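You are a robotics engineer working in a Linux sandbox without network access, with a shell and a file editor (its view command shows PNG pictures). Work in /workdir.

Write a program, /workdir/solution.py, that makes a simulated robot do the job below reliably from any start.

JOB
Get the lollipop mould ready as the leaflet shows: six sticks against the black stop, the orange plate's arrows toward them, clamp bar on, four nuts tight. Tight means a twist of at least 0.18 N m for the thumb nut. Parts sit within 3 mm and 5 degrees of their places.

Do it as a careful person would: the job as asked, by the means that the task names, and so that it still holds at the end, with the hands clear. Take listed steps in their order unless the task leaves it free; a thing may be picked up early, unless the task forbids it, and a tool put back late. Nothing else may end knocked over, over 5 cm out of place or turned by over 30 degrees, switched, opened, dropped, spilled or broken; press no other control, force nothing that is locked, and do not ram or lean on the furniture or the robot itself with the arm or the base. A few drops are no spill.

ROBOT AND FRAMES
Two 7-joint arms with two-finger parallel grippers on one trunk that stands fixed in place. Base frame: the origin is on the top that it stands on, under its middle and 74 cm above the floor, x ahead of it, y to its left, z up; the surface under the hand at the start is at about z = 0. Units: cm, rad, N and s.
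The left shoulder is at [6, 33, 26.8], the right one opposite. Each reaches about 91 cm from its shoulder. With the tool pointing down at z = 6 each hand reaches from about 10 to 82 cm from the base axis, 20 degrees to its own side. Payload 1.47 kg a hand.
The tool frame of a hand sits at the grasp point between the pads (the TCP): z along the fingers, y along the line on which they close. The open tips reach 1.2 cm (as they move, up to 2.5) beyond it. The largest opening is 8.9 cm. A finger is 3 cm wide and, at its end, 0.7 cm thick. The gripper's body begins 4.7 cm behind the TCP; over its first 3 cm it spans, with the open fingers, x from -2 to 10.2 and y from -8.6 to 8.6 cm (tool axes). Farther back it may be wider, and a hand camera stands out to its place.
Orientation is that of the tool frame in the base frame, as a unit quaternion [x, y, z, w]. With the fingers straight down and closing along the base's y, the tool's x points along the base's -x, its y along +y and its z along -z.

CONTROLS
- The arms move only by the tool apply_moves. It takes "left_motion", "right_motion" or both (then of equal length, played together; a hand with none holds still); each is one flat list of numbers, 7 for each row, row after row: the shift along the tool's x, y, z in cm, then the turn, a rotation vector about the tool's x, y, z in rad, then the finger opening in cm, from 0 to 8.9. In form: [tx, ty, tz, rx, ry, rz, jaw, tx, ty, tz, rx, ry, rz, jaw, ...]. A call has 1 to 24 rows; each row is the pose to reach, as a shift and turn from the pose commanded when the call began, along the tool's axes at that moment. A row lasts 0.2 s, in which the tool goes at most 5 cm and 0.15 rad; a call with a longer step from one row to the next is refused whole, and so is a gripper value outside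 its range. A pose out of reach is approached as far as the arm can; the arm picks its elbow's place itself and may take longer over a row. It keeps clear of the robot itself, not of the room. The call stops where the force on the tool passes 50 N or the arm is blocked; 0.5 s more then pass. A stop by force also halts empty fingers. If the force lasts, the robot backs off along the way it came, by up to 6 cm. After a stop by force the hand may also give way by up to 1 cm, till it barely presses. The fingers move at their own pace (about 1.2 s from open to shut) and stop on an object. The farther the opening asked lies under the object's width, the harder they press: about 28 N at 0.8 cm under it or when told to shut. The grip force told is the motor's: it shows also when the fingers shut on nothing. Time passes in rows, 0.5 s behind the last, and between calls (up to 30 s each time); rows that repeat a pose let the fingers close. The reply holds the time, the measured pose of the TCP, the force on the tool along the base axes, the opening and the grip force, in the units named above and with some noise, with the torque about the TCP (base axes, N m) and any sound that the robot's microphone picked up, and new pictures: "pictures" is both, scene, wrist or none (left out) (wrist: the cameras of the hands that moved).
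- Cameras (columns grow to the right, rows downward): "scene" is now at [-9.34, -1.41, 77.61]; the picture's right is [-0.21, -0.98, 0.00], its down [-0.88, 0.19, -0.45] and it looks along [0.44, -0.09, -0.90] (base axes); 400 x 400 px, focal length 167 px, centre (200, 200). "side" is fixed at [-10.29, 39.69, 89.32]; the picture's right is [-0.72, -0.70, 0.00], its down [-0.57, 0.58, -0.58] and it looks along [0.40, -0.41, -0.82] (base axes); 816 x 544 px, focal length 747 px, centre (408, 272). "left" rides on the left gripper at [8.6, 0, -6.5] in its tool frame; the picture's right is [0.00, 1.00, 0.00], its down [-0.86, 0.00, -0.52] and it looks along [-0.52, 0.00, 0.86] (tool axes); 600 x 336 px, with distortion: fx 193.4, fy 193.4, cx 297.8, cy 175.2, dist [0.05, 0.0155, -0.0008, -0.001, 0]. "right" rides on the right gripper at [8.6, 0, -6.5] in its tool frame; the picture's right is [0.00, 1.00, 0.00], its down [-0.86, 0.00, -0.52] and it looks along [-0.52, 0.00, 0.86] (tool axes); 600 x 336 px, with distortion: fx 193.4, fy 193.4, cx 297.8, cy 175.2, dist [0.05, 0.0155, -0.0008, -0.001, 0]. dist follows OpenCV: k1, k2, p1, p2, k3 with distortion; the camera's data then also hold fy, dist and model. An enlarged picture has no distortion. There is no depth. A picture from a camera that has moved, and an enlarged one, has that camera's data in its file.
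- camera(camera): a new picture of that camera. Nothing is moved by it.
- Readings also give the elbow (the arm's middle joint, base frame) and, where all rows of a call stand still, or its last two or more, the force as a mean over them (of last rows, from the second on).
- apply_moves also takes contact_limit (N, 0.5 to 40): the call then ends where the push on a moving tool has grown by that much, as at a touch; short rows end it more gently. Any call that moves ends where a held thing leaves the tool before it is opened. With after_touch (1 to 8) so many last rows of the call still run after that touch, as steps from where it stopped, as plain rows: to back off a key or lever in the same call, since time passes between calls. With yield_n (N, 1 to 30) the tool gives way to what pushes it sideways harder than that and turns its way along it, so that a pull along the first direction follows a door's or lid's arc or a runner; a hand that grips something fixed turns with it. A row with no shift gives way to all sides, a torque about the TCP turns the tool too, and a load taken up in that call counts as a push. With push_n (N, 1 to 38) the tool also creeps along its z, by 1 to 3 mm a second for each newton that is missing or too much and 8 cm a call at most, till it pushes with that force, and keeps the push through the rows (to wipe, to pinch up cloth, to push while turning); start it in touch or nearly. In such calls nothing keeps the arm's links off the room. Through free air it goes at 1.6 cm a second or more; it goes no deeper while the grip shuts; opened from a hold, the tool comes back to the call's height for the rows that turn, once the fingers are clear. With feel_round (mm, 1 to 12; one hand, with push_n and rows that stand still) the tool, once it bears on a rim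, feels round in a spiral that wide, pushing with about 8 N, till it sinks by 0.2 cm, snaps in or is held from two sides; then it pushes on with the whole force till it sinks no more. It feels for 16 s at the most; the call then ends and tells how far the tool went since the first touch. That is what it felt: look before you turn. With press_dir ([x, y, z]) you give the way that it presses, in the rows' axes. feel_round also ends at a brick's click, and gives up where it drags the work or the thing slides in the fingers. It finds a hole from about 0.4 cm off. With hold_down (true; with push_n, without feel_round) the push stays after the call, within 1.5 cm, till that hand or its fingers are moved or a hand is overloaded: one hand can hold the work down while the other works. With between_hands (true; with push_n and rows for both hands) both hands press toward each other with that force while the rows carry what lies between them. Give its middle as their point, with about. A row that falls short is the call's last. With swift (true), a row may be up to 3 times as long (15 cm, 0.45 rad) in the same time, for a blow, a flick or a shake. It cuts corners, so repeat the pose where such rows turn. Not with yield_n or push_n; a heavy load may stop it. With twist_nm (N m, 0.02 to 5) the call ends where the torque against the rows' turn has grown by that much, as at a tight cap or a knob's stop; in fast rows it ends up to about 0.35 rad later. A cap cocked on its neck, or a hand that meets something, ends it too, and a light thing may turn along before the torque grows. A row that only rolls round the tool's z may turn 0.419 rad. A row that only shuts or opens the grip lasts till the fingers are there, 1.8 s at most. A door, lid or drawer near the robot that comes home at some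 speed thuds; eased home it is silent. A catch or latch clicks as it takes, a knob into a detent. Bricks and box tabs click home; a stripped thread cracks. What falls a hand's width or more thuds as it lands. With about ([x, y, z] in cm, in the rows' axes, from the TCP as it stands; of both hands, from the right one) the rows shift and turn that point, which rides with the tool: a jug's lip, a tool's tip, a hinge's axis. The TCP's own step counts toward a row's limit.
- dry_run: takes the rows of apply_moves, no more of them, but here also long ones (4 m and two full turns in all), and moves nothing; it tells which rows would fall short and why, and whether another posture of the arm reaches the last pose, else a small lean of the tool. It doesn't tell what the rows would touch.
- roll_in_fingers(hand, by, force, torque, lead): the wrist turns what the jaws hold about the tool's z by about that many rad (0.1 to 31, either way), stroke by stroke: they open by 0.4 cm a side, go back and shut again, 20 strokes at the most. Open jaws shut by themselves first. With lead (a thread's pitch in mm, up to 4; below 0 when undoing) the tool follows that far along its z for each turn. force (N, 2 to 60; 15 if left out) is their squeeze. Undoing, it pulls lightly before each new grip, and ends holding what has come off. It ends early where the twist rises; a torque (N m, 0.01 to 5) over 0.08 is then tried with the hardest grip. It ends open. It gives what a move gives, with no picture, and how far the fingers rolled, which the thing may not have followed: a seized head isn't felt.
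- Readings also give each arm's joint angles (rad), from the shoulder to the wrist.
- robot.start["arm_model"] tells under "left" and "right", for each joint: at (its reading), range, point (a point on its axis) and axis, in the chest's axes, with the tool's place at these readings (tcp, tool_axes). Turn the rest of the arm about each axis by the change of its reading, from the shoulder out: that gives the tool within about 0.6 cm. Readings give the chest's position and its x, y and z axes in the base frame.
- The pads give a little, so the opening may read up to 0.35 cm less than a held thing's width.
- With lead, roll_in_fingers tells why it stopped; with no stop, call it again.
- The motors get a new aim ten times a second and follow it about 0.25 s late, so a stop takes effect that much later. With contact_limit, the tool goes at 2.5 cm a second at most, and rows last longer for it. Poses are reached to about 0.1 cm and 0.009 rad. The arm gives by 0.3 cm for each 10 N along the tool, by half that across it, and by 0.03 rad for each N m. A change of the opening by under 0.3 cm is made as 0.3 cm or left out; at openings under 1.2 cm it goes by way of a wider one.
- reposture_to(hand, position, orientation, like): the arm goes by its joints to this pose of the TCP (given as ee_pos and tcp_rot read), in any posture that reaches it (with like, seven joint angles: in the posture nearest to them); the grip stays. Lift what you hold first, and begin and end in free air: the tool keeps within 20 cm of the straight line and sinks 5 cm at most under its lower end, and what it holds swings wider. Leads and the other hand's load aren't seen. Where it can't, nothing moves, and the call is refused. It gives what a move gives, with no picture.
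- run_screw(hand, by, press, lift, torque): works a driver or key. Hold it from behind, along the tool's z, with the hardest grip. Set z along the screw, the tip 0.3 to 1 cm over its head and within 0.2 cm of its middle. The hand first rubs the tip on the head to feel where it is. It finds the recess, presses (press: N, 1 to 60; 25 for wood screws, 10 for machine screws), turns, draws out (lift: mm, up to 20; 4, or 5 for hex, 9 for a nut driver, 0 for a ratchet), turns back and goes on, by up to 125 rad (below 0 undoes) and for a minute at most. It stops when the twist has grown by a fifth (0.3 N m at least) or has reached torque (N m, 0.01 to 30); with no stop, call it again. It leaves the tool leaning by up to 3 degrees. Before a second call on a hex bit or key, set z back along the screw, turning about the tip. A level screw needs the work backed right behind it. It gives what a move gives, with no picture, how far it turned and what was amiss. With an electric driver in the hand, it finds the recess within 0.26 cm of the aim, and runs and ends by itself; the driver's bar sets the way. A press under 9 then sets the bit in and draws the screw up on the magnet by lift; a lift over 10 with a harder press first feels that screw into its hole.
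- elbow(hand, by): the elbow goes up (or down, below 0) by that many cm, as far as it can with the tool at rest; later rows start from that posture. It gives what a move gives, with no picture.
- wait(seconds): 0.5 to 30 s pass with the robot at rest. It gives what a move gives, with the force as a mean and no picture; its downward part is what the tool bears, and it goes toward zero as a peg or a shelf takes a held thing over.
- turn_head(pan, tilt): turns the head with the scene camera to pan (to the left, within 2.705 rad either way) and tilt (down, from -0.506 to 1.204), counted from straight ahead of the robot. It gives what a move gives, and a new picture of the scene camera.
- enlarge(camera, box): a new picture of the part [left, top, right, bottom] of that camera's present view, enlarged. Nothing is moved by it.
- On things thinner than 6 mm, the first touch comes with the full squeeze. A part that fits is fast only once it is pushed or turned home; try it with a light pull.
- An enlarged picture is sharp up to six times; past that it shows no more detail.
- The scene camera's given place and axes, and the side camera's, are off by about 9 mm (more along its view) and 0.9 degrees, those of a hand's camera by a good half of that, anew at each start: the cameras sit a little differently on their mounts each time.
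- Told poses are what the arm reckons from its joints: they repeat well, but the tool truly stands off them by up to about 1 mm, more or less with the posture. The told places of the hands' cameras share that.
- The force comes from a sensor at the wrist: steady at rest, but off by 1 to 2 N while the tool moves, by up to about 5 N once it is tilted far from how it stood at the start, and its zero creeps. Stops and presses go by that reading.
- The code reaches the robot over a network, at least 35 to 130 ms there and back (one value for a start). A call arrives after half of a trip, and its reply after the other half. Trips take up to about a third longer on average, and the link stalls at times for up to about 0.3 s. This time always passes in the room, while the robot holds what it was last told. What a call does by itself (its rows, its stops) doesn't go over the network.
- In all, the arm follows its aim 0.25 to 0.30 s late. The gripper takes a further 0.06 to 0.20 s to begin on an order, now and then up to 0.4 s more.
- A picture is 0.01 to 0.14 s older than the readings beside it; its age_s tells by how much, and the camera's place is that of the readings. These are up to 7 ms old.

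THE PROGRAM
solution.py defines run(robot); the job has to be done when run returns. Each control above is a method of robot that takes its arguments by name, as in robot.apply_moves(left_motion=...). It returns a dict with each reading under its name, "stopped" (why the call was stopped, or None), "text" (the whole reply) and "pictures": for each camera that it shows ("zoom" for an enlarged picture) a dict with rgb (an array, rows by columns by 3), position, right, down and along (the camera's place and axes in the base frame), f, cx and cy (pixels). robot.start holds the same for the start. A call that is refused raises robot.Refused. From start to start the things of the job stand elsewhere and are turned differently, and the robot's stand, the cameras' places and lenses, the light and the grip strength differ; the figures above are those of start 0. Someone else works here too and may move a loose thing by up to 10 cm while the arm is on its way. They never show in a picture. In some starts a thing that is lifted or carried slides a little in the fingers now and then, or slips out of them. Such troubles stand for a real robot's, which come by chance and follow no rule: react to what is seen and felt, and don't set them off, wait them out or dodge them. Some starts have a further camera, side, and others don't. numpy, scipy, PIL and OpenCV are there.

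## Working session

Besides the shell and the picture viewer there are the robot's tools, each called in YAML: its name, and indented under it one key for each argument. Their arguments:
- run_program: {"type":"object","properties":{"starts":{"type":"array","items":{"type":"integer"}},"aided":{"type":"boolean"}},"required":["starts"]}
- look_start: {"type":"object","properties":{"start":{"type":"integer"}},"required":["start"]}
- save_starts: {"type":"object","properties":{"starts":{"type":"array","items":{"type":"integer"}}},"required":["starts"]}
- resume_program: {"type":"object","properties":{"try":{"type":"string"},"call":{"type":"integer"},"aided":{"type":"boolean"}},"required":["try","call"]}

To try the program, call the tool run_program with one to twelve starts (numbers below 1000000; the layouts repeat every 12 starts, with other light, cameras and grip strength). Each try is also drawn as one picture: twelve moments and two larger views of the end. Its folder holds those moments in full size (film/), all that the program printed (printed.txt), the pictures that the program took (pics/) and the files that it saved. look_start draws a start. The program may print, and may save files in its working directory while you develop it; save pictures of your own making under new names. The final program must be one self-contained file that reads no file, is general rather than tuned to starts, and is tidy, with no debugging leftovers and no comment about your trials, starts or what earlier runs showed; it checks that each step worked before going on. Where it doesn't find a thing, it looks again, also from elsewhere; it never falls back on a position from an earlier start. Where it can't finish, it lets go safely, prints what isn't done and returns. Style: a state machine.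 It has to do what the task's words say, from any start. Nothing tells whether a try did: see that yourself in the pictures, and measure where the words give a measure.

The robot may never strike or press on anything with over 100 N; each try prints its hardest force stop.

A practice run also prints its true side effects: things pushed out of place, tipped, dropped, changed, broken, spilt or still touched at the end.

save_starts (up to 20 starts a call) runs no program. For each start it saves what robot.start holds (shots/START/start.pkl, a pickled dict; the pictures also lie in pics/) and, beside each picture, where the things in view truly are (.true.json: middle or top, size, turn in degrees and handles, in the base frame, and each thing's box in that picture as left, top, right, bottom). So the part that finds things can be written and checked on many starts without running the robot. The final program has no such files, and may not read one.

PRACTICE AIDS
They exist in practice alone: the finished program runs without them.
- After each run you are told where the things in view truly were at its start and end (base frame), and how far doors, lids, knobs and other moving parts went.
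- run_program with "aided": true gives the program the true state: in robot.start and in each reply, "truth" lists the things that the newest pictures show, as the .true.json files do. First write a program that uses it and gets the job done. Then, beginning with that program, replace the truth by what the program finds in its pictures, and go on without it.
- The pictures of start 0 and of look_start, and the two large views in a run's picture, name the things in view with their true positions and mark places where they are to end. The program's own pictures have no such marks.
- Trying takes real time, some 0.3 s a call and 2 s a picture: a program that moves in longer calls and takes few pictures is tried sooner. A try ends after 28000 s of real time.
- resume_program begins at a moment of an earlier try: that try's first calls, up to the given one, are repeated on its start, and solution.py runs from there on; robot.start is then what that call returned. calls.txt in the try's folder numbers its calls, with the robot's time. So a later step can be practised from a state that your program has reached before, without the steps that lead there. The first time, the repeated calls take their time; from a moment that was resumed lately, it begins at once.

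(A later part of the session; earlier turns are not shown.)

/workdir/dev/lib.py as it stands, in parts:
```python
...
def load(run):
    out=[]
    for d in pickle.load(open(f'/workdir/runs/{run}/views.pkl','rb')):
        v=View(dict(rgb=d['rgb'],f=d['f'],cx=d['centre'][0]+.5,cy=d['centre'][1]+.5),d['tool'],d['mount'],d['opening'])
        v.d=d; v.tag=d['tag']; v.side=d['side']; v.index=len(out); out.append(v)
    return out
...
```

run_program:
  starts: [204,205,206,207,208,209,210,211,212,213,214,215]

```text
start 204: the program ran to its end; ended at 1034 s after 673 calls; force stops 0; side effects: none; picture: runs/046_start204/film.png
truly, at the start (base frame, cm): lollipop mould base middle [18.7, -8.5, 2.0], turned -91.0 degrees; lollipop stick middle [32.4, 24.1, 1.9], turned -80.0 degrees; lollipop stick middle [33.0, 20.5, 1.9], turned -80.0 degrees; lollipop stick middle [33.7, 17.0, 1.9], turned -80.0 degrees; lollipop stick middle [34.3, 13.5, 1.9], turned -80.0 degrees; lollipop stick middle [34.9, 9.9, 1.9], turned -80.0 degrees; lollipop stick middle [35.6, 6.4, 1.9], turned -80.0 degrees; mould top plate middle [31.6, -43.6, 1.9], turned -114.0 degrees; clamp bar middle [24.3, -40.3, 1.8], turned -114.0 degrees; thumb nut middle [30.4, 30.5, 0.8], turned -100.0 degrees; thumb nut middle [16.9, 14.9, 0.8], turned -102.0 degrees; thumb nut middle [19.2, 9.8, 0.8], turned -81.0 degrees; thumb nut middle [35.3, -2.0, 0.8], turned -116.0 degrees; mould leaflet middle [52.0, -7.2, 13.3], turned -90.0 degrees; cocoa butter tub middle [63.5, 23.5, 4.8], turned -90.0 degrees; sprinkles tub middle [63.5, 42.0, 4.8], turned -90.0 degrees
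truly, at the end (base frame, cm): lollipop mould base middle [19.9, -8.2, 2.0], turned -85.0 degrees; lollipop stick middle [19.6, -18.3, 2.0], turned -85.0 degrees; lollipop stick middle [19.3, -14.3, 2.0], turned -85.0 degrees; lollipop stick middle [19.0, -10.3, 2.0], turned -85.0 degrees; lollipop stick middle [18.7, -6.3, 2.0], turned -85.0 degrees; lollipop stick middle [18.0, 1.8, 2.0], turned -86.0 degrees; lollipop stick middle [18.3, -2.2, 2.0], turned -85.0 degrees; mould top plate middle [23.6, -7.9, 2.5], turned -85.0 degrees; clamp bar middle [15.8, -8.6, 2.6], turned -85.0 degrees; thumb nut middle [24.7, -20.9, 3.7], turned -169.0 degrees; thumb nut middle [14.8, 4.6, 3.7], turned -172.0 degrees; thumb nut middle [16.9, -21.5, 3.7], turned -105.0 degrees; thumb nut middle [22.5, 5.2, 3.7], turned -153.0 degrees; milk powder tub middle [63.5, -62.0, 4.8], turned -90.0 degrees; plate rest middle [27.9, -42.0, 0.7], turned -114.0 degrees; icing sugar tub middle [63.5, -43.5, 4.8], turned -90.0 degrees
The mould is ready.

start 205: the program ran to its end; ended at 1029 s after 663 calls; force stops 0; side effects: none; picture: runs/046_start205/film.png
truly, at the start (base frame, cm): lollipop mould base middle [18.7, -3.6, 2.0], turned -100.0 degrees; lollipop stick middle [34.6, 24.9, 1.9], turned -89.0 degrees; lollipop stick middle [34.7, 21.3, 1.9], turned -89.0 degrees; lollipop stick middle [34.7, 17.7, 1.9], turned -89.0 degrees; lollipop stick middle [34.8, 14.1, 1.9], turned -89.0 degrees; lollipop stick middle [34.8, 10.5, 1.9], turned -89.0 degrees; lollipop stick middle [34.9, 6.9, 1.9], turned -89.0 degrees; mould top plate middle [29.8, -41.0, 1.9], turned -108.0 degrees; clamp bar middle [22.2, -38.5, 1.8], turned -108.0 degrees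; thumb nut middle [14.8, 25.9, 0.8], turned -57.0 degrees; thumb nut middle [29.8, 30.9, 0.8], turned -88.0 degrees; thumb nut middle [25.6, 24.6, 0.8], turned -109.0 degrees; thumb nut middle [23.6, 16.7, 0.8], turned -103.0 degrees; sprinkles tub middle [63.5, 47.0, 4.8], turned -90.0 degrees; cocoa butter tub middle [63.5, 28.5, 4.8], turned -90.0 degrees; mould leaflet middle [60.7, -4.7, 13.3], turned -85.0 degrees
truly, at the end (base frame, cm): lollipop mould base middle [18.7, -3.6, 2.0], turned -100.0 degrees; lollipop stick middle [18.7, 2.5, 2.0], turned -100.0 degrees; lollipop stick middle [19.4, 6.4, 2.0], turned -100.0 degrees; lollipop stick middle [18.0, -1.4, 2.0], turned -100.0 degrees; lollipop stick middle [17.2, -5.4, 2.0], turned -100.0 degrees; lollipop stick middle [16.5, -9.3, 2.0], turned -100.0 degrees; lollipop stick middle [15.8, -13.2, 2.0], turned -100.0 degrees; mould top plate middle [22.4, -4.3, 2.5], turned -100.0 degrees; clamp bar middle [14.6, -2.8, 2.6], turned 80.0 degrees; thumb nut middle [17.0, 10.0, 3.7], turned -158.0 degrees; thumb nut middle [12.3, -15.8, 3.7], turned 173.0 degrees; thumb nut middle [20.0, -17.1, 3.7], turned -179.0 degrees; thumb nut middle [24.6, 8.6, 3.7], turned -126.0 degrees; milk powder tub middle [63.5, -57.0, 4.8], turned -90.0 degrees; plate rest middle [26.0, -39.7, 0.7], turned -108.0 degrees; sprinkles tub middle [63.5, 47.0, 4.8], turned -90.0 degrees
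nut 3: the fingers did not get hold of it
The mould is ready.

start 206: the program ran to its end; ended at 1000 s after 673 calls; force stops 0; side effects: none; picture: runs/046_start206/film.png
truly, at the start (base frame, cm): lollipop mould base middle [20.2, -4.6, 2.0], turned -99.0 degrees; lollipop stick middle [33.5, 34.6, 1.9], turned -66.0 degrees; lollipop stick middle [35.0, 31.3, 1.9], turned -66.0 degrees; lollipop stick middle [36.4, 27.9, 1.9], turned -66.0 degrees; lollipop stick middle [37.8, 24.6, 1.9], turned -66.0 degrees; lollipop stick middle [39.3, 21.3, 1.9], turned -66.0 degrees; lollipop stick middle [40.7, 18.0, 1.9], turned -66.0 degrees; mould top plate middle [26.8, -40.6, 1.9], turned -96.0 degrees; clamp bar middle [18.8, -39.8, 1.8], turned -96.0 degrees; thumb nut middle [22.5, 35.5, 0.8], turned -94.0 degrees; thumb nut middle [25.0, 26.0, 0.8], turned -106.0 degrees; thumb nut middle [15.7, 15.8, 0.8], turned -50.0 degrees; thumb nut middle [26.0, 17.5, 0.8], turned -89.0 degrees; sprinkles tub middle [63.5, 47.0, 4.8], turned -90.0 degrees; stick rest middle [37.1, 26.2, 1.1], turned -66.0 degrees; cocoa butter tub middle [63.5, 28.5, 4.8], turned -90.0 degrees
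truly, at the end (base frame, cm): lollipop mould base middle [20.2, -4.5, 2.0], turned -99.0 degrees; lollipop stick middle [19.4, -2.3, 2.0], turned -99.0 degrees; lollipop stick middle [20.1, 1.6, 2.0], turned -99.0 degrees; lollipop stick middle [20.7, 5.6, 2.0], turned -99.0 degrees; lollipop stick middle [17.6, -14.2, 2.0], turned -99.0 degrees; lollipop stick middle [18.2, -10.2, 2.0], turned -99.0 degrees; lollipop stick middle [18.8, -6.3, 2.0], turned -99.0 degrees; mould top plate middle [23.9, -5.0, 2.5], turned -99.0 degrees; clamp bar middle [16.1, -3.8, 2.6], turned 81.0 degrees; thumb nut middle [18.1, 9.1, 3.7], turned -163.0 degrees; thumb nut middle [14.2, -16.8, 3.7], turned 133.0 degrees; thumb nut middle [21.9, -18.0, 3.7], turned -112.0 degrees; thumb nut middle [25.8, 7.9, 3.7], turned -153.0 degrees; milk powder tub middle [63.5, -57.0, 4.8], turned -90.0 degrees; plate rest middle [22.8, -40.2, 0.7], turned -96.0 degrees; sprinkles tub middle [63.5, 47.0, 4.8], turned -90.0 degrees
The mould is ready.

start 207: the program ran to its end; ended at 1084 s after 750 calls; force stops 0; side effects: none; picture: runs/046_start207/film.png
truly, at the start (base frame, cm): lollipop mould base middle [14.6, -11.2, 2.0], turned -92.0 degrees; lollipop stick middle [33.9, 24.5, 1.9], turned -98.0 degrees; lollipop stick middle [33.4, 21.0, 1.9], turned -98.0 degrees; lollipop stick middle [32.8, 17.4, 1.9], turned -98.0 degrees; lollipop stick middle [32.3, 13.8, 1.9], turned -98.0 degrees; lollipop stick middle [31.8, 10.3, 1.9], turned -98.0 degrees; lollipop stick middle [31.3, 6.7, 1.9], turned -98.0 degrees; mould top plate middle [31.3, -45.2, 1.9], turned -82.0 degrees; clamp bar middle [23.3, -46.3, 1.8], turned -82.0 degrees; thumb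 nut middle [22.8, 28.1, 0.8], turned -113.0 degrees; thumb nut middle [6.0, 11.8, 0.8], turned -51.0 degrees; thumb nut middle [14.7, 9.2, 0.8], turned -101.0 degrees; thumb nut middle [21.6, 9.3, 0.8], turned -98.0 degrees; mould leaflet middle [50.2, -9.6, 13.3], turned -90.0 degrees; sprinkles tub middle [58.5, 42.0, 4.8], turned -90.0 degrees; cocoa butter tub middle [58.5, 23.5, 4.8], turned -90.0 degrees
truly, at the end (base frame, cm): lollipop mould base middle [18.1, -9.6, 2.0], turned -79.0 degrees; lollipop stick middle [16.7, -7.9, 2.0], turned -79.0 degrees; lollipop stick middle [19.0, -19.6, 2.0], turned -79.0 degrees; lollipop stick middle [18.2, -15.7, 2.0], turned -79.0 degrees; lollipop stick middle [17.4, -11.7, 2.0], turned -79.0 degrees; lollipop stick middle [15.9, -3.8, 2.0], turned -79.0 degrees; lollipop stick middle [15.1, 0.0, 2.0], turned -79.0 degrees; mould top plate middle [21.8, -8.8, 2.5], turned -79.0 degrees; clamp bar middle [14.1, -10.3, 2.6], turned 101.0 degrees; thumb nut middle [24.3, -21.7, 3.7], turned 120.0 degrees; thumb nut middle [11.6, 2.5, 3.7], turned -89.0 degrees; thumb nut middle [16.6, -23.2, 3.7], turned -147.0 degrees; thumb nut middle [19.2, 4.0, 3.7], turned -129.0 degrees; milk powder tub middle [58.5, -62.0, 4.8], turned -90.0 degrees; plate rest middle [27.3, -45.7, 0.7], turned -82.0 degrees; icing sugar tub middle [58.5, -43.5, 4.8], turned -90.0 degrees
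stick 1: it does not sit right
The mould is ready.

start 208: the program ran to its end; ended at 997 s after 663 calls; force stops 0; side effects: none; picture: runs/046_start208/film.png
truly, at the start (base frame, cm): lollipop mould base middle [19.2, -13.4, 2.0], turned -92.0 degrees; lollipop stick middle [33.6, 25.3, 1.9], turned -79.0 degrees; lollipop stick middle [34.3, 21.8, 1.9], turned -79.0 degrees; lollipop stick middle [35.0, 18.3, 1.9], turned -79.0 degrees; lollipop stick middle [35.7, 14.7, 1.9], turned -79.0 degrees; lollipop stick middle [36.3, 11.2, 1.9], turned -79.0 degrees; lollipop stick middle [37.0, 7.7, 1.9], turned -79.0 degrees; mould top plate middle [30.7, -51.8, 1.9], turned -102.0 degrees; clamp bar middle [22.9, -50.2, 1.8], turned -102.0 degrees; thumb nut middle [17.9, 25.1, 0.8], turned -103.0 degrees; thumb nut middle [14.8, 12.9, 0.8], turned -93.0 degrees; thumb nut middle [20.2, 14.3, 0.8], turned -62.0 degrees; thumb nut middle [36.0, -6.7, 0.8], turned -59.0 degrees; mould leaflet middle [55.5, -14.9, 13.3], turned -88.0 degrees; stick rest middle [35.3, 16.4, 1.1], turned -79.0 degrees; cocoa butter tub middle [63.5, 18.5, 4.8], turned -90.0 degrees
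truly, at the end (base frame, cm): lollipop mould base middle [20.5, -11.7, 2.0], turned -81.0 degrees; lollipop stick middle [21.0, -21.8, 2.0], turned -81.0 degrees; lollipop stick middle [20.3, -17.8, 2.0], turned -81.0 degrees; lollipop stick middle [17.9, -2.0, 2.0], turned -81.0 degrees; lollipop stick middle [18.5, -5.9, 2.0], turned -81.0 degrees; lollipop stick middle [19.1, -9.9, 2.0], turned -81.0 degrees; lollipop stick middle [19.7, -13.8, 2.0], turned -81.0 degrees; mould top plate middle [24.1, -11.1, 2.5], turned -81.0 degrees; clamp bar middle [16.4, -12.3, 2.6], turned 99.0 degrees; thumb nut middle [14.4, 0.6, 3.7], turned 165.0 degrees; thumb nut middle [26.2, -24.1, 3.7], turned -100.0 degrees; thumb nut middle [18.5, -25.3, 3.7], turned -81.0 degrees; thumb nut middle [22.1, 1.8, 3.7], turned -92.0 degrees; plate rest middle [26.8, -51.0, 0.7], turned -102.0 degrees; milk powder tub middle [63.5, -67.0, 4.8], turned -90.0 degrees; icing sugar tub middle [63.5, -48.5, 4.8], turned -90.0 degrees
The mould is ready.

start 209: the program ran to its end; ended at 972 s after 667 calls; force stops 0; side effects: none; picture: runs/046_start209/film.png
truly, at the start (base frame, cm): lollipop mould base middle [15.8, -3.9, 2.0], turned -85.0 degrees; lollipop stick middle [32.7, 27.2, 1.9], turned -95.0 degrees; lollipop stick middle [32.3, 23.6, 1.9], turned -95.0 degrees; lollipop stick middle [32.0, 20.0, 1.9], turned -95.0 degrees; lollipop stick middle [31.7, 16.4, 1.9], turned -95.0 degrees; lollipop stick middle [31.4, 12.9, 1.9], turned -95.0 degrees; lollipop stick middle [31.1, 9.3, 1.9], turned -95.0 degrees; mould top plate middle [30.1, -38.1, 1.9], turned -79.0 degrees; clamp bar middle [22.2, -39.6, 1.8], turned -79.0 degrees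; thumb nut middle [29.3, 33.9, 0.8], turned -98.0 degrees; thumb nut middle [6.6, 14.8, 0.8], turned -87.0 degrees; thumb nut middle [12.5, 15.6, 0.8], turned -117.0 degrees; thumb nut middle [21.8, 18.6, 0.8], turned -94.0 degrees; mould leaflet middle [51.9, -6.2, 13.3], turned -87.0 degrees; sprinkles tub middle [58.5, 47.0, 4.8], turned -90.0 degrees; stick rest middle [31.9, 18.2, 1.1], turned -95.0 degrees
truly, at the end (base frame, cm): lollipop mould base middle [15.8, -3.9, 2.0], turned -85.0 degrees; lollipop stick middle [13.8, 5.9, 2.0], turned -85.0 degrees; lollipop stick middle [15.6, -14.0, 2.0], turned -84.0 degrees; lollipop stick middle [15.3, -10.0, 2.0], turned -85.0 degrees; lollipop stick middle [14.9, -5.9, 2.0], turned -85.0 degrees; lollipop stick middle [14.5, -1.9, 2.0], turned -85.0 degrees; lollipop stick middle [14.1, 2.1, 2.0], turned -85.0 degrees; mould top plate middle [19.5, -3.5, 2.5], turned -85.0 degrees; clamp bar middle [11.7, -4.3, 2.6], turned 95.0 degrees; thumb nut middle [18.2, 9.5, 3.7], turned -178.0 degrees; thumb nut middle [20.7, -16.6, 3.7], turned -121.0 degrees; thumb nut middle [10.5, 8.8, 3.7], turned 172.0 degrees; thumb nut middle [12.9, -17.3, 3.7], turned -146.0 degrees; milk powder tub middle [58.5, -57.0, 4.8], turned -90.0 degrees; sprinkles tub middle [58.5, 47.0, 4.8], turned -90.0 degrees; plate rest middle [26.2, -38.9, 0.7], turned -79.0 degrees
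The mould is ready.

start 210: the program ran to its end; ended at 1009 s after 656 calls; force stops 0; side effects: none; picture: runs/046_start210/film.png
truly, at the start (base frame, cm): lollipop mould base middle [26.2, -8.7, 2.0], turned -85.0 degrees; lollipop stick middle [33.5, 28.1, 1.9], turned -90.0 degrees; lollipop stick middle [33.5, 24.5, 1.9], turned -90.0 degrees; lollipop stick middle [33.5, 20.9, 1.9], turned -90.0 degrees; lollipop stick middle [33.5, 17.3, 1.9], turned -90.0 degrees; lollipop stick middle [33.5, 13.7, 1.9], turned -90.0 degrees; lollipop stick middle [33.5, 10.1, 1.9], turned -90.0 degrees; mould top plate middle [27.4, -41.4, 1.9], turned -85.0 degrees; clamp bar middle [19.5, -42.1, 1.8], turned -85.0 degrees; thumb nut middle [13.0, 24.0, 0.8], turned -103.0 degrees; thumb nut middle [14.6, 17.3, 0.8], turned -93.0 degrees; thumb nut middle [14.6, 11.6, 0.8], turned -82.0 degrees; thumb nut middle [25.2, 12.9, 0.8], turned -116.0 degrees; sprinkles tub middle [63.5, 42.0, 4.8], turned -90.0 degrees; mould leaflet middle [55.1, -9.4, 13.3], turned -74.0 degrees; cocoa butter tub middle [63.5, 23.5, 4.8], turned -90.0 degrees
truly, at the end (base frame, cm): lollipop mould base middle [26.2, -8.7, 2.0], turned -85.0 degrees; lollipop stick middle [24.6, -2.8, 2.0], turned -85.0 degrees; lollipop stick middle [24.2, 1.3, 2.0], turned -85.0 degrees; lollipop stick middle [26.0, -18.7, 2.0], turned -85.0 degrees; lollipop stick middle [25.6, -14.7, 2.0], turned -85.0 degrees; lollipop stick middle [25.3, -10.8, 2.0], turned -85.0 degrees; lollipop stick middle [24.9, -6.7, 2.0], turned -85.0 degrees; mould top plate middle [29.9, -8.3, 2.5], turned -85.0 degrees; clamp bar middle [22.2, -9.0, 2.6], turned -85.0 degrees;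 thumb nut middle [21.0, 4.0, 3.7], turned -97.0 degrees; thumb nut middle [31.0, -21.4, 3.7], turned -161.0 degrees; thumb nut middle [23.2, -22.1, 3.7], turned -90.0 degrees; thumb nut middle [28.7, 4.7, 3.7], turned 133.0 degrees; milk powder tub middle [63.5, -62.0, 4.8], turned -90.0 degrees; blue plug middle [25.6, 88.5, 0.6], turned -90.0 degrees; plate rest middle [23.5, -41.7, 0.7], turned -85.0 degrees
The mould is ready.

start 211: the program ran to its end; ended at 1099 s after 756 calls; force stops 0; side effects: none; picture: runs/046_start211/film.png
truly, at the start (base frame, cm): lollipop mould base middle [25.3, -9.9, 2.0], turned -83.0 degrees; lollipop stick middle [37.6, 29.6, 1.9], turned -82.0 degrees; lollipop stick middle [38.1, 26.1, 1.9], turned -82.0 degrees; lollipop stick middle [38.6, 22.5, 1.9], turned -82.0 degrees; lollipop stick middle [39.1, 18.9, 1.9], turned -82.0 degrees; lollipop stick middle [39.6, 15.4, 1.9], turned -82.0 degrees; lollipop stick middle [40.2, 11.8, 1.9], turned -82.0 degrees; mould top plate middle [28.8, -45.7, 1.9], turned -66.0 degrees; clamp bar middle [21.5, -49.0, 1.8], turned -66.0 degrees; thumb nut middle [21.1, 32.1, 0.8], turned -63.0 degrees; thumb nut middle [23.3, 23.8, 0.8], turned -66.0 degrees; thumb nut middle [20.3, 14.7, 0.8], turned -99.0 degrees; thumb nut middle [22.0, 9.7, 0.8], turned -69.0 degrees; mould leaflet middle [61.9, -10.2, 13.3], turned -93.0 degrees; stick rest middle [38.9, 20.7, 1.1], turned -82.0 degrees; cocoa butter tub middle [68.5, 23.5, 4.8], turned -90.0 degrees
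truly, at the end (base frame, cm): lollipop mould base middle [25.3, -9.9, 2.0], turned -83.0 degrees; lollipop stick middle [23.1, -0.1, 2.0], turned -83.0 degrees; lollipop stick middle [23.6, -4.0, 2.0], turned -83.0 degrees; lollipop stick middle [24.0, -8.0, 2.0], turned -83.0 degrees; lollipop stick middle [24.5, -12.0, 2.0], turned -83.0 degrees; lollipop stick middle [25.1, -16.0, 2.0], turned -82.0 degrees; lollipop stick middle [25.7, -19.9, 2.0], turned -83.0 degrees; mould top plate middle [29.0, -9.4, 2.5], turned -83.0 degrees; clamp bar middle [21.3, -10.3, 2.6], turned 97.0 degrees; thumb nut middle [30.7, -22.4, 3.7], turned -113.0 degrees; thumb nut middle [19.6, 2.6, 3.7], turned -106.0 degrees; thumb nut middle [23.0, -23.4, 3.7], turned -120.0 degrees; thumb nut middle [27.3, 3.6, 3.7], turned -91.0 degrees; plate rest middle [25.2, -47.4, 0.7], turned -66.0 degrees; blue plug middle [30.6, 88.5, 0.6], turned -90.0 degrees; milk powder tub middle [68.5, -62.0, 4.8], turned -90.0 degrees
stick 2: the left hand did not arrive: stopped in row 1 (left hand): the held thing left the tool; the commanded pose is now the measured one
orange plate: the right hand did not arrive: stopped (right hand): the held thing left the tool; the commanded pose is now the measured one
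orange plate: the fingers did not get hold of it
The mould is ready.

start 212: the program ran to its end; ended at 971 s after 646 calls; force stops 0; side effects: none; picture: runs/046_start212/film.png
truly, at the start (base frame, cm): lollipop mould base middle [25.6, -6.0, 2.0], turned -100.0 degrees; lollipop stick middle [32.8, 32.1, 1.9], turned -85.0 degrees; lollipop stick middle [33.1, 28.5, 1.9], turned -85.0 degrees; lollipop stick middle [33.4, 24.9, 1.9], turned -85.0 degrees; lollipop stick middle [33.8, 21.3, 1.9], turned -85.0 degrees; lollipop stick middle [34.1, 17.7, 1.9], turned -85.0 degrees; lollipop stick middle [34.4, 14.1, 1.9], turned -85.0 degrees; mould top plate middle [34.1, -41.4, 1.9], turned -103.0 degrees; clamp bar middle [26.3, -39.5, 1.8], turned -103.0 degrees; thumb nut middle [12.7, 24.6, 0.8], turned -109.0 degrees; thumb nut middle [21.2, 29.1, 0.8], turned -104.0 degrees; thumb nut middle [12.7, 13.5, 0.8], turned -100.0 degrees; thumb nut middle [24.7, 15.7, 0.8], turned -99.0 degrees; mould leaflet middle [52.1, -2.5, 13.3], turned -92.0 degrees; stick rest middle [33.6, 23.0, 1.1], turned -85.0 degrees; cocoa butter tub middle [63.5, 28.5, 4.8], turned -90.0 degrees
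truly, at the end (base frame, cm): lollipop mould base middle [25.5, -6.0, 2.0], turned -100.0 degrees; lollipop stick middle [25.5, 0.1, 2.0], turned -100.0 degrees; lollipop stick middle [26.2, 4.1, 2.0], turned -100.0 degrees; lollipop stick middle [24.8, -3.8, 2.0], turned -100.0 degrees; lollipop stick middle [22.7, -15.6, 2.0], turned -100.0 degrees; lollipop stick middle [23.4, -11.7, 2.0], turned -100.0 degrees; lollipop stick middle [24.1, -7.7, 2.0], turned -100.0 degrees; mould top plate middle [29.2, -6.7, 2.5], turned -100.0 degrees; clamp bar middle [21.5, -5.3, 2.6], turned -100.0 degrees; thumb nut middle [23.8, 7.6, 3.7], turned -138.0 degrees; thumb nut middle [26.9, -19.5, 3.7], turned -156.0 degrees; thumb nut middle [19.2, -18.2, 3.7], turned -143.0 degrees; thumb nut middle [31.5, 6.2, 3.7], turned -106.0 degrees; milk powder tub middle [63.5, -57.0, 4.8], turned -90.0 degrees; plate rest middle [30.2, -40.5, 0.7], turned -103.0 degrees; sprinkles tub middle [63.5, 47.0, 4.8], turned -90.0 degrees
The mould is ready.

start 213: the program ran to its end; ended at 1127 s after 717 calls; force stops 0; side effects: none; picture: runs/046_start213/film.png
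truly, at the start (base frame, cm): lollipop mould base middle [23.3, -8.5, 2.0], turned -82.0 degrees; lollipop stick middle [38.3, 22.6, 1.9], turned -62.0 degrees; lollipop stick middle [40.0, 19.4, 1.9], turned -62.0 degrees; lollipop stick middle [41.7, 16.3, 1.9], turned -62.0 degrees; lollipop stick middle [43.4, 13.1, 1.9], turned -62.0 degrees; lollipop stick middle [45.0, 9.9, 1.9], turned -62.0 degrees; lollipop stick middle [46.7, 6.7, 1.9], turned -62.0 degrees; mould top plate middle [28.1, -45.3, 1.9], turned -67.0 degrees; clamp bar middle [20.7, -48.5, 1.8], turned -67.0 degrees; thumb nut middle [20.9, 28.6, 0.8], turned -85.0 degrees; thumb nut middle [24.5, 18.0, 0.8], turned -94.0 degrees; thumb nut middle [17.5, 16.0, 0.8], turned -62.0 degrees; thumb nut middle [24.8, 10.4, 0.8], turned -84.0 degrees; mould leaflet middle [65.5, -8.5, 13.3], turned -96.0 degrees; stick rest middle [42.5, 14.6, 1.1], turned -62.0 degrees; cocoa butter tub middle [68.5, 23.5, 4.8], turned -90.0 degrees
truly, at the end (base frame, cm): lollipop mould base middle [23.3, -8.4, 2.0], turned -83.0 degrees; lollipop stick middle [21.2, 1.4, 2.0], turned -83.0 degrees; lollipop stick middle [23.5, -18.5, 2.0], turned -83.0 degrees; lollipop stick middle [23.0, -14.4, 2.0], turned -83.0 degrees; lollipop stick middle [22.5, -10.5, 2.0], turned -83.0 degrees; lollipop stick middle [22.1, -6.6, 2.0], turned -83.0 degrees; lollipop stick middle [21.7, -2.5, 2.0], turned -83.0 degrees; mould top plate middle [27.0, -7.9, 2.5], turned -83.0 degrees; clamp bar middle [19.3, -8.9, 2.6], turned 97.0 degrees; thumb nut middle [17.6, 4.1, 3.7], turned -138.0 degrees; thumb nut middle [20.9, -21.9, 3.7], turned -132.0 degrees; thumb nut middle [28.6, -20.9, 3.7], turned -131.0 degrees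; thumb nut middle [25.4, 5.1, 3.7], turned -149.0 degrees; plate rest middle [24.4, -46.9, 0.7], turned -67.0 degrees; blue plug middle [30.7, 88.5, 0.6], turned -90.0 degrees; milk powder tub middle [68.5, -62.0, 4.8], turned -90.0 degrees
nut 4: the fingers did not get hold of it
The mould is ready.

start 214: the program ran to its end; ended at 1072 s after 705 calls; force stops 0; side effects: none; picture: runs/046_start214/film.png
truly, at the start (base frame, cm): lollipop mould base middle [20.1, 14.7, 2.0], turned -96.0 degrees; lollipop stick middle [35.8, 55.6, 1.9], turned -94.0 degrees; lollipop stick middle [35.5, 52.0, 1.9], turned -94.0 degrees; lollipop stick middle [35.3, 48.4, 1.9], turned -94.0 degrees; lollipop stick middle [35.0, 44.9, 1.9], turned -94.0 degrees; lollipop stick middle [34.7, 41.3, 1.9], turned -94.0 degrees; lollipop stick middle [34.5, 37.7, 1.9], turned -94.0 degrees; mould top plate middle [22.0, -18.9, 1.9], turned -91.0 degrees; clamp bar middle [14.0, -18.9, 1.8], turned -91.0 degrees; thumb nut middle [19.0, 48.4, 0.8], turned -73.0 degrees; thumb nut middle [16.7, 35.5, 0.8], turned -68.0 degrees; thumb nut middle [18.9, 42.1, 0.8], turned -109.0 degrees; thumb nut middle [31.7, 25.3, 0.8], turned -88.0 degrees; mould leaflet middle [52.8, 18.1, 13.3], turned -92.0 degrees; icing sugar tub middle [63.5, -18.5, 4.8], turned -90.0 degrees; plate rest middle [18.0, -18.9, 0.7], turned -91.0 degrees
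truly, at the end (base frame, cm): lollipop mould base middle [19.7, 11.9, 2.0], turned -106.0 degrees; lollipop stick middle [20.3, 17.9, 2.0], turned 74.0 degrees; lollipop stick middle [19.3, 14.1, 2.0], turned 74.0 degrees; lollipop stick middle [18.2, 10.2, 2.0], turned -106.0 degrees; lollipop stick middle [17.1, 6.4, 2.0], turned -106.0 degrees; lollipop stick middle [16.0, 2.5, 2.0], turned -106.0 degrees; lollipop stick middle [21.4, 21.8, 2.0], turned 74.0 degrees; mould top plate middle [23.2, 10.8, 2.5], turned -106.0 degrees; clamp bar middle [15.8, 12.9, 2.6], turned 74.0 degrees; thumb nut middle [12.2, 0.4, 3.7], turned 106.0 degrees; thumb nut middle [19.4, 25.6, 3.7], turned -88.0 degrees; thumb nut middle [19.7, -1.7, 3.7], turned 163.0 degrees; thumb nut middle [26.9, 23.5, 3.7], turned -117.0 degrees; stick rest middle [35.1, 46.8, 1.1], turned -94.0 degrees; sprinkles tub middle [63.5, 67.0, 4.8], turned -90.0 degrees; cocoa butter tub middle [63.5, 48.5, 4.8], turned -90.0 degrees
nut 4: the left hand cannot get down to it
The mould is ready.

start 215: the program ran to its end; ended at 1041 s after 716 calls; force stops 0; side effects: none; picture: runs/046_start215/film.png
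truly, at the start (base frame, cm): lollipop mould base middle [25.6, -10.1, 2.0], turned -81.0 degrees; lollipop stick middle [42.0, 15.6, 1.9], turned -78.0 degrees; lollipop stick middle [42.7, 12.1, 1.9], turned -78.0 degrees; lollipop stick middle [43.5, 8.6, 1.9], turned -78.0 degrees; lollipop stick middle [44.2, 5.0, 1.9], turned -78.0 degrees; lollipop stick middle [44.9, 1.5, 1.9], turned -78.0 degrees; lollipop stick middle [45.7, -2.0, 1.9], turned -78.0 degrees; mould top plate middle [43.0, -44.8, 1.9], turned -111.0 degrees; clamp bar middle [35.6, -41.9, 1.8], turned -111.0 degrees; thumb nut middle [16.9, 29.6, 0.8], turned -85.0 degrees; thumb nut middle [35.9, 22.2, 0.8], turned -52.0 degrees; thumb nut middle [24.7, 13.5, 0.8], turned -102.0 degrees; thumb nut middle [33.1, 10.7, 0.8], turned -89.0 degrees; stick rest middle [43.8, 6.7, 1.1], turned -78.0 degrees; mould leaflet middle [63.9, -6.9, 13.3], turned -89.0 degrees; cocoa butter tub middle [68.5, 23.5, 4.8], turned -90.0 degrees
truly, at the end (base frame, cm): lollipop mould base middle [25.5, -10.1, 2.0], turned -81.0 degrees; lollipop stick middle [24.1, -8.3, 2.0], turned -81.0 degrees; lollipop stick middle [24.8, -12.2, 2.0], turned -80.0 degrees; lollipop stick middle [25.4, -16.2, 2.0], turned -81.0 degrees; lollipop stick middle [26.0, -20.1, 2.0], turned -81.0 degrees; lollipop stick middle [23.5, -4.3, 2.0], turned -81.0 degrees; lollipop stick middle [22.9, -0.4, 2.0], turned -81.0 degrees; mould top plate middle [29.2, -9.4, 2.5], turned -81.0 degrees; clamp bar middle [21.4, -10.7, 2.6], turned -81.0 degrees; thumb nut middle [19.4, 2.2, 3.7], turned -102.0 degrees; thumb nut middle [31.2, -22.4, 3.7], turned -126.0 degrees; thumb nut middle [23.5, -23.6, 3.7], turned -177.0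 degrees; thumb nut middle [27.1, 3.4, 3.7], turned -129.0 degrees; plate rest middle [39.3, -43.3, 0.7], turned -111.0 degrees; milk powder tub middle [68.5, -62.0, 4.8], turned -90.0 degrees; icing sugar tub middle [68.5, -43.5, 4.8], turned -90.0 degrees
nut 1: it does not get tight
The mould is ready.
```

View /workdir/runs/046_start211/film.png

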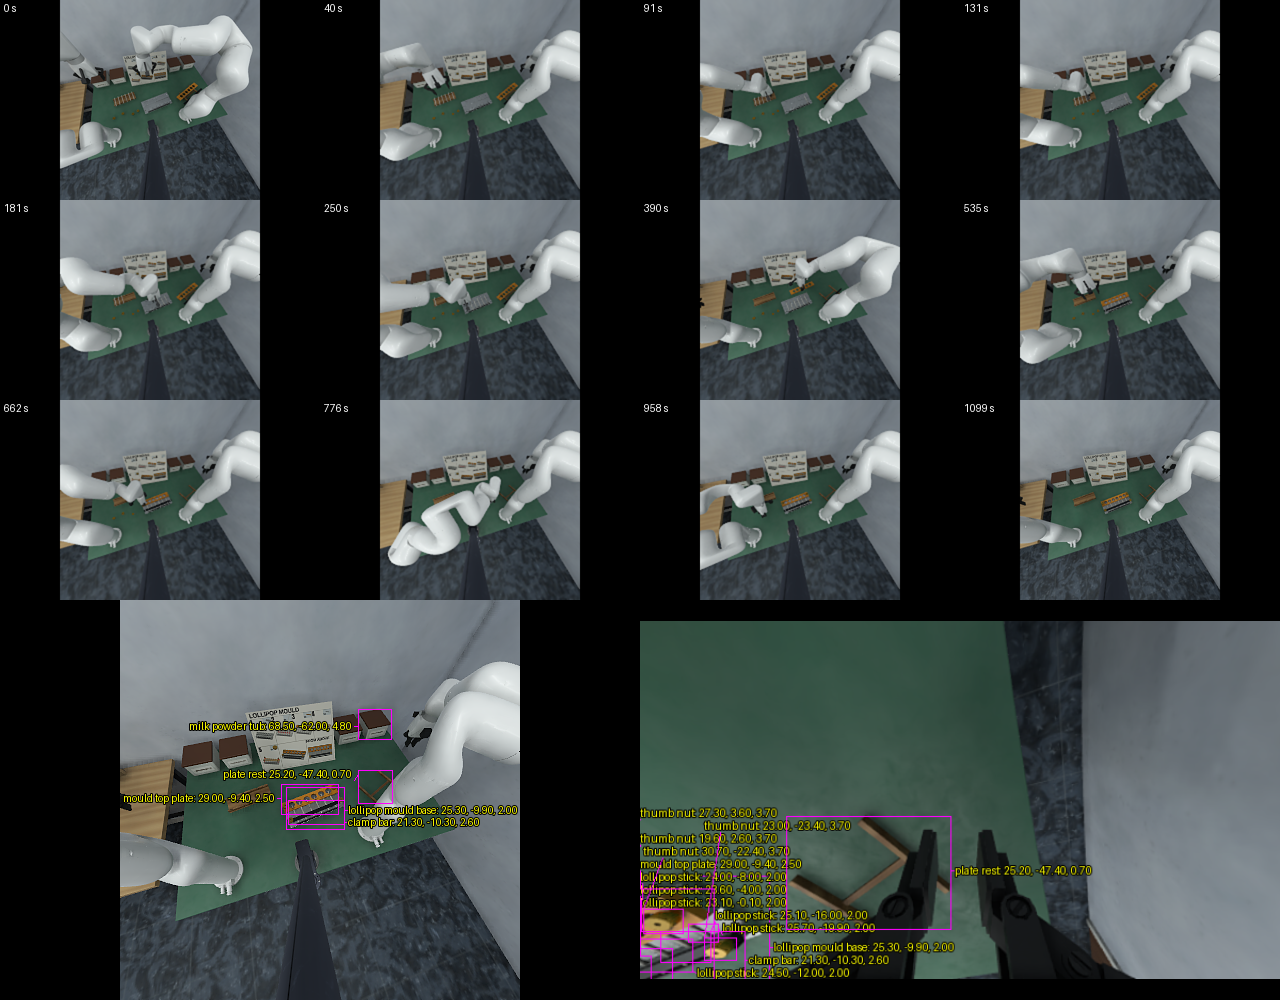

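```bash
cd /workdir; ls runs/046_start211; cat dev/endstate.py; ls runs/046_start211/pics | tail -5
```

```text
calls.txt
film
film.png
pics
printed.txt
solution.py
import sys,pickle,numpy as np
for r in sys.argv[1:]:
    V=pickle.load(open(r+'/views.pkl','rb'))
    last={}
    out=[]
    for v in V[::-1]:
        T=v['truth']
        if not T: continue
        m=[t for t in T if 'mould base' in t['name']]
        st=[t for t in T if 'lollipop stick' in t['name']]
        if m and len(st)==6:
            m=m[0]; a=np.radians(m['yaw']+90); R=np.array([[np.cos(a),np.sin(a)],[-np.sin(a),np.cos(a)]])
            P=sorted([(*(R@(np.array(t['centre'])-m['centre'])[:2]),t['centre'][2]) for t in st],key=lambda p:p[1])
            print(r[-8:],v['tag'],'X',np.round([p[0] for p in P],2),'Y',np.round([p[1] for p in P],2),'z',[p[2] for p in P]); break
762_zoom.png
810_zoom.json
810_zoom.png
813_zoom.json
813_zoom.png
```

```bash
cd /workdir && cat > /tmp/chk.py <<'E'
import numpy as np
D={
204:((19.9,-8.2,-85),[(19.6,-18.3),(19.3,-14.3),(19.0,-10.3),(18.7,-6.3),(18.0,1.8),(18.3,-2.2)],(23.6,-7.9),(15.8,-8.6),[(24.7,-20.9),(14.8,4.6),(16.9,-21.5),(22.5,5.2)]),
205:((18.7,-3.6,-100),[(18.7,2.5),(19.4,6.4),(18.0,-1.4),(17.2,-5.4),(16.5,-9.3),(15.8,-13.2)],(22.4,-4.3),(14.6,-2.8),[(17.0,10.0),(12.3,-15.8),(20.0,-17.1),(24.6,8.6)]),
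206:((20.2,-4.5,-99),[(19.4,-2.3),(20.1,1.6),(20.7,5.6),(17.6,-14.2),(18.2,-10.2),(18.8,-6.3)],(23.9,-5.0),(16.1,-3.8),[(18.1,9.1),(14.2,-16.8),(21.9,-18.0),(25.8,7.9)]),
207:((18.1,-9.6,-79),[(16.7,-7.9),(19.0,-19.6),(18.2,-15.7),(17.4,-11.7),(15.9,-3.8),(15.1,0.0)],(21.8,-8.8),(14.1,-10.3),[(24.3,-21.7),(11.6,2.5),(16.6,-23.2),(19.2,4.0)]),
208:((20.5,-11.7,-81),[(21.0,-21.8),(20.3,-17.8),(17.9,-2.0),(18.5,-5.9),(19.1,-9.9),(19.7,-13.8)],(24.1,-11.1),(16.4,-12.3),[(14.4,0.6),(26.2,-24.1),(18.5,-25.3),(22.1,1.8)]),
209:((15.8,-3.9,-85),[(13.8,5.9),(15.6,-14.0),(15.3,-10.0),(14.9,-5.9),(14.5,-1.9),(14.1,2.1)],(19.5,-3.5),(11.7,-4.3),[(18.2,9.5),(20.7,-16.6),(10.5,8.8),(12.9,-17.3)]),
210:((26.2,-8.7,-85),[(24.6,-2.8),(24.2,1.3),(26.0,-18.7),(25.6,-14.7),(25.3,-10.8),(24.9,-6.7)],(29.9,-8.3),(22.2,-9.0),[(21.0,4.0),(31.0,-21.4),(23.2,-22.1),(28.7,4.7)]),
211:((25.3,-9.9,-83),[(23.1,-0.1),(23.6,-4.0),(24.0,-8.0),(24.5,-12.0),(25.1,-16.0),(25.7,-19.9)],(29.0,-9.4),(21.3,-10.3),[(30.7,-22.4),(19.6,2.6),(23.0,-23.4),(27.3,3.6)]),
212:((25.5,-6.0,-100),[(25.5,0.1),(26.2,4.1),(24.8,-3.8),(22.7,-15.6),(23.4,-11.7),(24.1,-7.7)],(29.2,-6.7),(21.5,-5.3),[(23.8,7.6),(26.9,-19.5),(19.2,-18.2),(31.5,6.2)]),
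213:((23.3,-8.4,-83),[(21.2,1.4),(23.5,-18.5),(23.0,-14.4),(22.5,-10.5),(22.1,-6.6),(21.7,-2.5)],(27.0,-7.9),(19.3,-8.9),[(17.6,4.1),(20.9,-21.9),(28.6,-20.9),(25.4,5.1)]),
214:((19.7,11.9,-106),[(20.3,17.9),(19.3,14.1),(18.2,10.2),(17.1,6.4),(16.0,2.5),(21.4,21.8)],(23.2,10.8),(15.8,12.9),[(12.2,0.4),(19.4,25.6),(19.7,-1.7),(26.9,23.5)]),
215:((25.5,-10.1,-81),[(24.1,-8.3),(24.8,-12.2),(25.4,-16.2),(26.0,-20.1),(23.5,-4.3),(22.9,-0.4)],(29.2,-9.4),(21.4,-10.7),[(19.4,2.2),(31.2,-22.4),(23.5,-23.6),(27.1,3.4)])}
for s,(m,st,p,b,n) in D.items():
    n=np.array(n); c=n.mean(0)
    best=min(np.radians(np.arange(m[2]+89.4,m[2]+90.6,0.02)),key=lambda a:np.sum((np.abs((n-c)@np.array([[np.cos(a),-np.sin(a)],[np.sin(a),np.cos(a)]]))-(3.9,13.1))**2))
    R=np.array([[np.cos(best),-np.sin(best)],[np.sin(best),np.cos(best)]])
    S=(np.array(st)-c)@R; S=S[np.argsort(S[:,1])]
    print(s,'X',S[:,0].round(2),'dY',np.abs(S[:,1]-4*(np.arange(6)-2.5)).max().round(2),'plate',((np.array(p)-c)@R-(3.9,0)).round(2),'bar',((np.array(b)-c)@R+(3.9,0)).round(2))
E
python3 /tmp/chk.py; grep -n "^STOP_FACE" src/*.py
```

```text
204 X [-0.95 -0.93 -0.9  -0.87 -0.93 -0.91] dY 0.11 plate [-0.02 -0.07] bar [-0.05 -0.13]
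205 X [-0.92 -0.93 -0.93 -0.85 -0.86 -0.86] dY 0.06 plate [ 0.09 -0.02] bar [-0.05  0.08]
206 X [-0.92 -0.92 -0.91 -0.91 -0.8  -0.81] dY 0.05 plate [0.04 0.04] bar [-0.05  0.06]
207 X [-0.87 -0.91 -0.92 -0.87 -0.87 -0.92] dY 0.1 plate [0.06 0.04] bar [0.01 0.05]
208 X [-0.88 -0.94 -0.91 -0.9  -0.86 -0.85] dY 0.07 plate [-0.05  0.05] bar [-0.04  0.07]
209 X [-0.92 -0.84 -0.86 -0.88 -0.91 -0.86] dY 0.11 plate [0.05 0.03] bar [ 0.   -0.04]
210 X [-0.84 -0.89 -0.85 -0.9  -0.86 -0.91] dY 0.12 plate [0.04 0.06] bar [0.11 0.03]
211 X [-0.75 -0.84 -0.92 -0.89 -0.77 -0.76] dY 0.05 plate [-0.02 -0.  ] bar [0.03 0.1 ]
212 X [-0.92 -0.91 -0.93 -0.92 -0.92 -0.93] dY 0.08 plate [ 0.02 -0.04] bar [-0.01 -0.01]
213 X [-0.88 -0.87 -0.88 -0.79 -0.68 -0.69] dY 0.09 plate [0.01 0.01] bar [ 0.04 -0.02]
214 X [-0.82 -0.83 -0.82 -0.83 -0.91 -0.92] dY 0.07 plate [-0.07 -0.1 ] bar [ 0.03 -0.12]
215 X [-0.88 -0.86 -0.82 -0.9  -0.87 -0.85] dY 0.04 plate [0.06 0.08] bar [-0.05  0.02]
src/d_parts.py:8:STOP_FACE = -5.9
```

```bash
cd /workdir && cat > /tmp/g.py <<'E'
import sys,pickle,glob,numpy as np
for r in sorted(glob.glob('runs/03[16]_start*')):
    V=pickle.load(open(r+'/views.pkl','rb')); out={}
    for v in V:
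        T=v['truth'] or []
        m=[t for t in T if 'mould base' in t['name']]; st=[t for t in T if 'lollipop stick' in t['name']]
        if not m: continue
        m=m[0]; a=np.radians(m['yaw']+90); R=np.array([[np.cos(a),np.sin(a)],[-np.sin(a),np.cos(a)]])
        for t in st:
            p=R@(np.array(t['centre'])-m['centre'])[:2]
            if abs(p[0]+1)<1 and abs(p[1])<11 and abs(t['centre'][2]-2)<0.15:
                out.setdefault(int(round((p[1]+10)/4)),[]).append((v['tag'],p[0]+1.05))
    first=[next(x for t,x in out[k] if 'check_place' in t) for k in sorted(out)]; last=[out[k][-1][1] for k in sorted(out)]
    print(r[5:],np.round(first,2),np.round(last,2))
E
python3 /tmp/g.py; python3 - <<'E'
import pickle
V=pickle.load(open('/workdir/runs/036_start190/views.pkl','rb')); print(V[20]['truth'][:2])
E
```

```text
031_start100 [ 0.03  0.    0.04  0.02 -0.02 -0.06] [ 0.1   0.08  0.02  0.   -0.04 -0.08]
031_start101 [ 0.07  0.01 -0.03 -0.09 -0.14 -0.18] [ 0.07  0.02 -0.03  0.02  0.06  0.02]
031_start102 [-0.02 -0.08 -0.03 -0.07 -0.13 -0.08] [-0.03 -0.08 -0.04 -0.08 -0.14 -0.09]
031_start103 [ 0.12 -0.   -0.01 -0.01 -0.03 -0.14] [-0.16 -0.1  -0.03 -0.07 -0.02  0.04]
031_start105 [-0.06 -0.08 -0.03  0.03 -0.01  0.02] [-0.08 -0.09 -0.1  -0.12 -0.02 -0.04]
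031_start80 [-0.12 -0.13 -0.11 -0.1  -0.09  0.  ] [ 0.04  0.08  0.02 -0.06 -0.11 -0.07]
031_start94 [-0.05 -0.02 -0.12 -0.06 -0.13 -0.11] [-0.13 -0.13 -0.03 -0.01 -0.01  0.07]
031_start95 [-0.02 -0.   -0.07 -0.05 -0.13 -0.1 ] [ 0.06 -0.02 -0.07 -0.05 -0.13 -0.1 ]
031_start96 [-0.07 -0.06 -0.05 -0.05 -0.03 -0.02] [-0.08 -0.06 -0.06 -0.05 -0.04  0.07]
031_start97 [-0.14 -0.13 -0.03 -0.02 -0.03  0.  ] [-0.12 -0.11 -0.11 -0.1  -0.01  0.  ]
031_start98 [ 0.02 -0.02 -0.05 -0.07 -0.09 -0.12] [-0.06 -0.01  0.03 -0.03  0.02  0.05]
031_start99 [ 0.01 -0.03 -0.06  0.   -0.04 -0.06] [-0.07 -0.02 -0.04  0.02 -0.02  0.05]
036_start123 [-0.09 -0.13 -0.06 -0.1  -0.12 -0.06] [ 0.   -0.01 -0.02 -0.02 -0.03 -0.02]
036_start124 [ 0.04  0.   -0.03  0.03 -0.01  0.04] [-0.11 -0.11 -0.1  -0.02 -0.01 -0.04]
036_start125 [ 0.07  0.02 -0.04 -0.09 -0.14 -0.19] [-0.03 -0.08 -0.03 -0.09 -0.14 -0.08]
036_start130 [ 0.03 -0.04  0.02 -0.   -0.02  0.03] [ 0.13  0.06  0.02 -0.1  -0.02 -0.06]
036_start135 [-0.17 -0.14 -0.09 -0.06 -0.04  0.01] [ 0.1   0.06  0.04  0.   -0.04 -0.06]
036_start136 [ 0.08 -0.    0.03 -0.04 -0.02 -0.  ] [ 0.1   0.11 -0.    0.    0.09  0.08]
036_start142 [-0.09 -0.11 -0.06 -0.1  -0.02 -0.06] [-0.12 -0.13 -0.08 -0.12 -0.05  0.01]
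036_start154 [-0.02 -0.01 -0.1  -0.1  -0.09 -0.19] [ 0.17  0.09  0.1  -0.    0.01  0.  ]
036_start166 [-0.15 -0.13 -0.03 -0.03 -0.05  0.07] [ 0.03 -0.02 -0.02 -0.09 -0.06 -0.13]
036_start178 [-0.19 -0.11 -0.06 -0.07 -0.02  0.03] [-0.01 -0.03 -0.05 -0.04 -0.05 -0.04]
036_start190 [-0.1  -0.13 -0.05 -0.08 -0.   -0.02] [-0.02 -0.03 -0.05 -0.08 -0.1  -0.02]
036_start202 [-0.07 -0.05 -0.02 -0.06 -0.04 -0.01] [ 0.05 -0.02  0.01  0.06 -0.01  0.01]
[{'name': 'lollipop mould base', 'centre': [21.6, 11.9, 2.0], 'size': [29.0, 13.4, 3.9], 'yaw': -99.0, 'tilt': 0, 'foot_top_z': [0.0, 3.9]}, {'name': 'lollipop stick', 'centre': [35.8, 55.6, 1.9], 'size': [0.5, 0.5, 10.0], 'yaw': -94.0, 'tilt': 90, 'foot_top_z': [1.6, 2.3]}]
```

```bash
cd /workdir && ls runs/046_start213/pics/*.png | wc -l; ls runs/046_start213/pics/*.png | sed 's/.*\///; s/_zoom.png//' | tr '\n' ' '; cat runs/046_start213/pics/$(ls runs/046_start213/pics | grep json | tail -1); python3 - <<'E'
import glob,cv2,numpy as np
F=sorted(glob.glob('/workdir/runs/046_start213/pics/*.png'))
ims=[]
for f in F[-60:]:
    im=cv2.resize(cv2.imread(f),(200,112)); cv2.putText(im,f.split('/')[-1][:3],(2,12),0,0.45,(0,255,255),1); ims.append(im)
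while len(ims)%6: ims.append(ims[0]*0)
cv2.imwrite('/tmp/m.png',np.vstack([np.hstack(ims[i:i+6]) for i in range(0,len(ims),6)]))
E
```

```text
128
000_left.png 000_right.png 000_scene.png 000_side.png 010 014 018 023 027 032 036 040 044 048 055 058 070 071 081 084 090 094 105 106 115 119 124 128 138 139 149 152 157 161 171 172 181 184 190 193 203 204 213 216 221 225 228 233 236 240 244 248 253 257 266 267 276 279 286 290 294 298 301 305 310 314 321 326 327 334 337 338 342 347 350 354 357 361 365 369 373 377 383 386 393 399 400 408 411 412 420 424 429 432 442 443 454 457 506 509 515 518 527 528 538 541 588 591 596 599 609 610 619 622 670 673 679 682 691 694 699 702 712 713 721 724 772 775 {"position": [27.51, 1.87, 18.41], "right": [0.3156, -0.9489, -0.0034], "down": [-0.8141, -0.2726, 0.5127], "along": [-0.4874, -0.1591, -0.8585], "f": 893.9, "cx": 576.5, "cy": 208.1, "age_s": 0.051}
```

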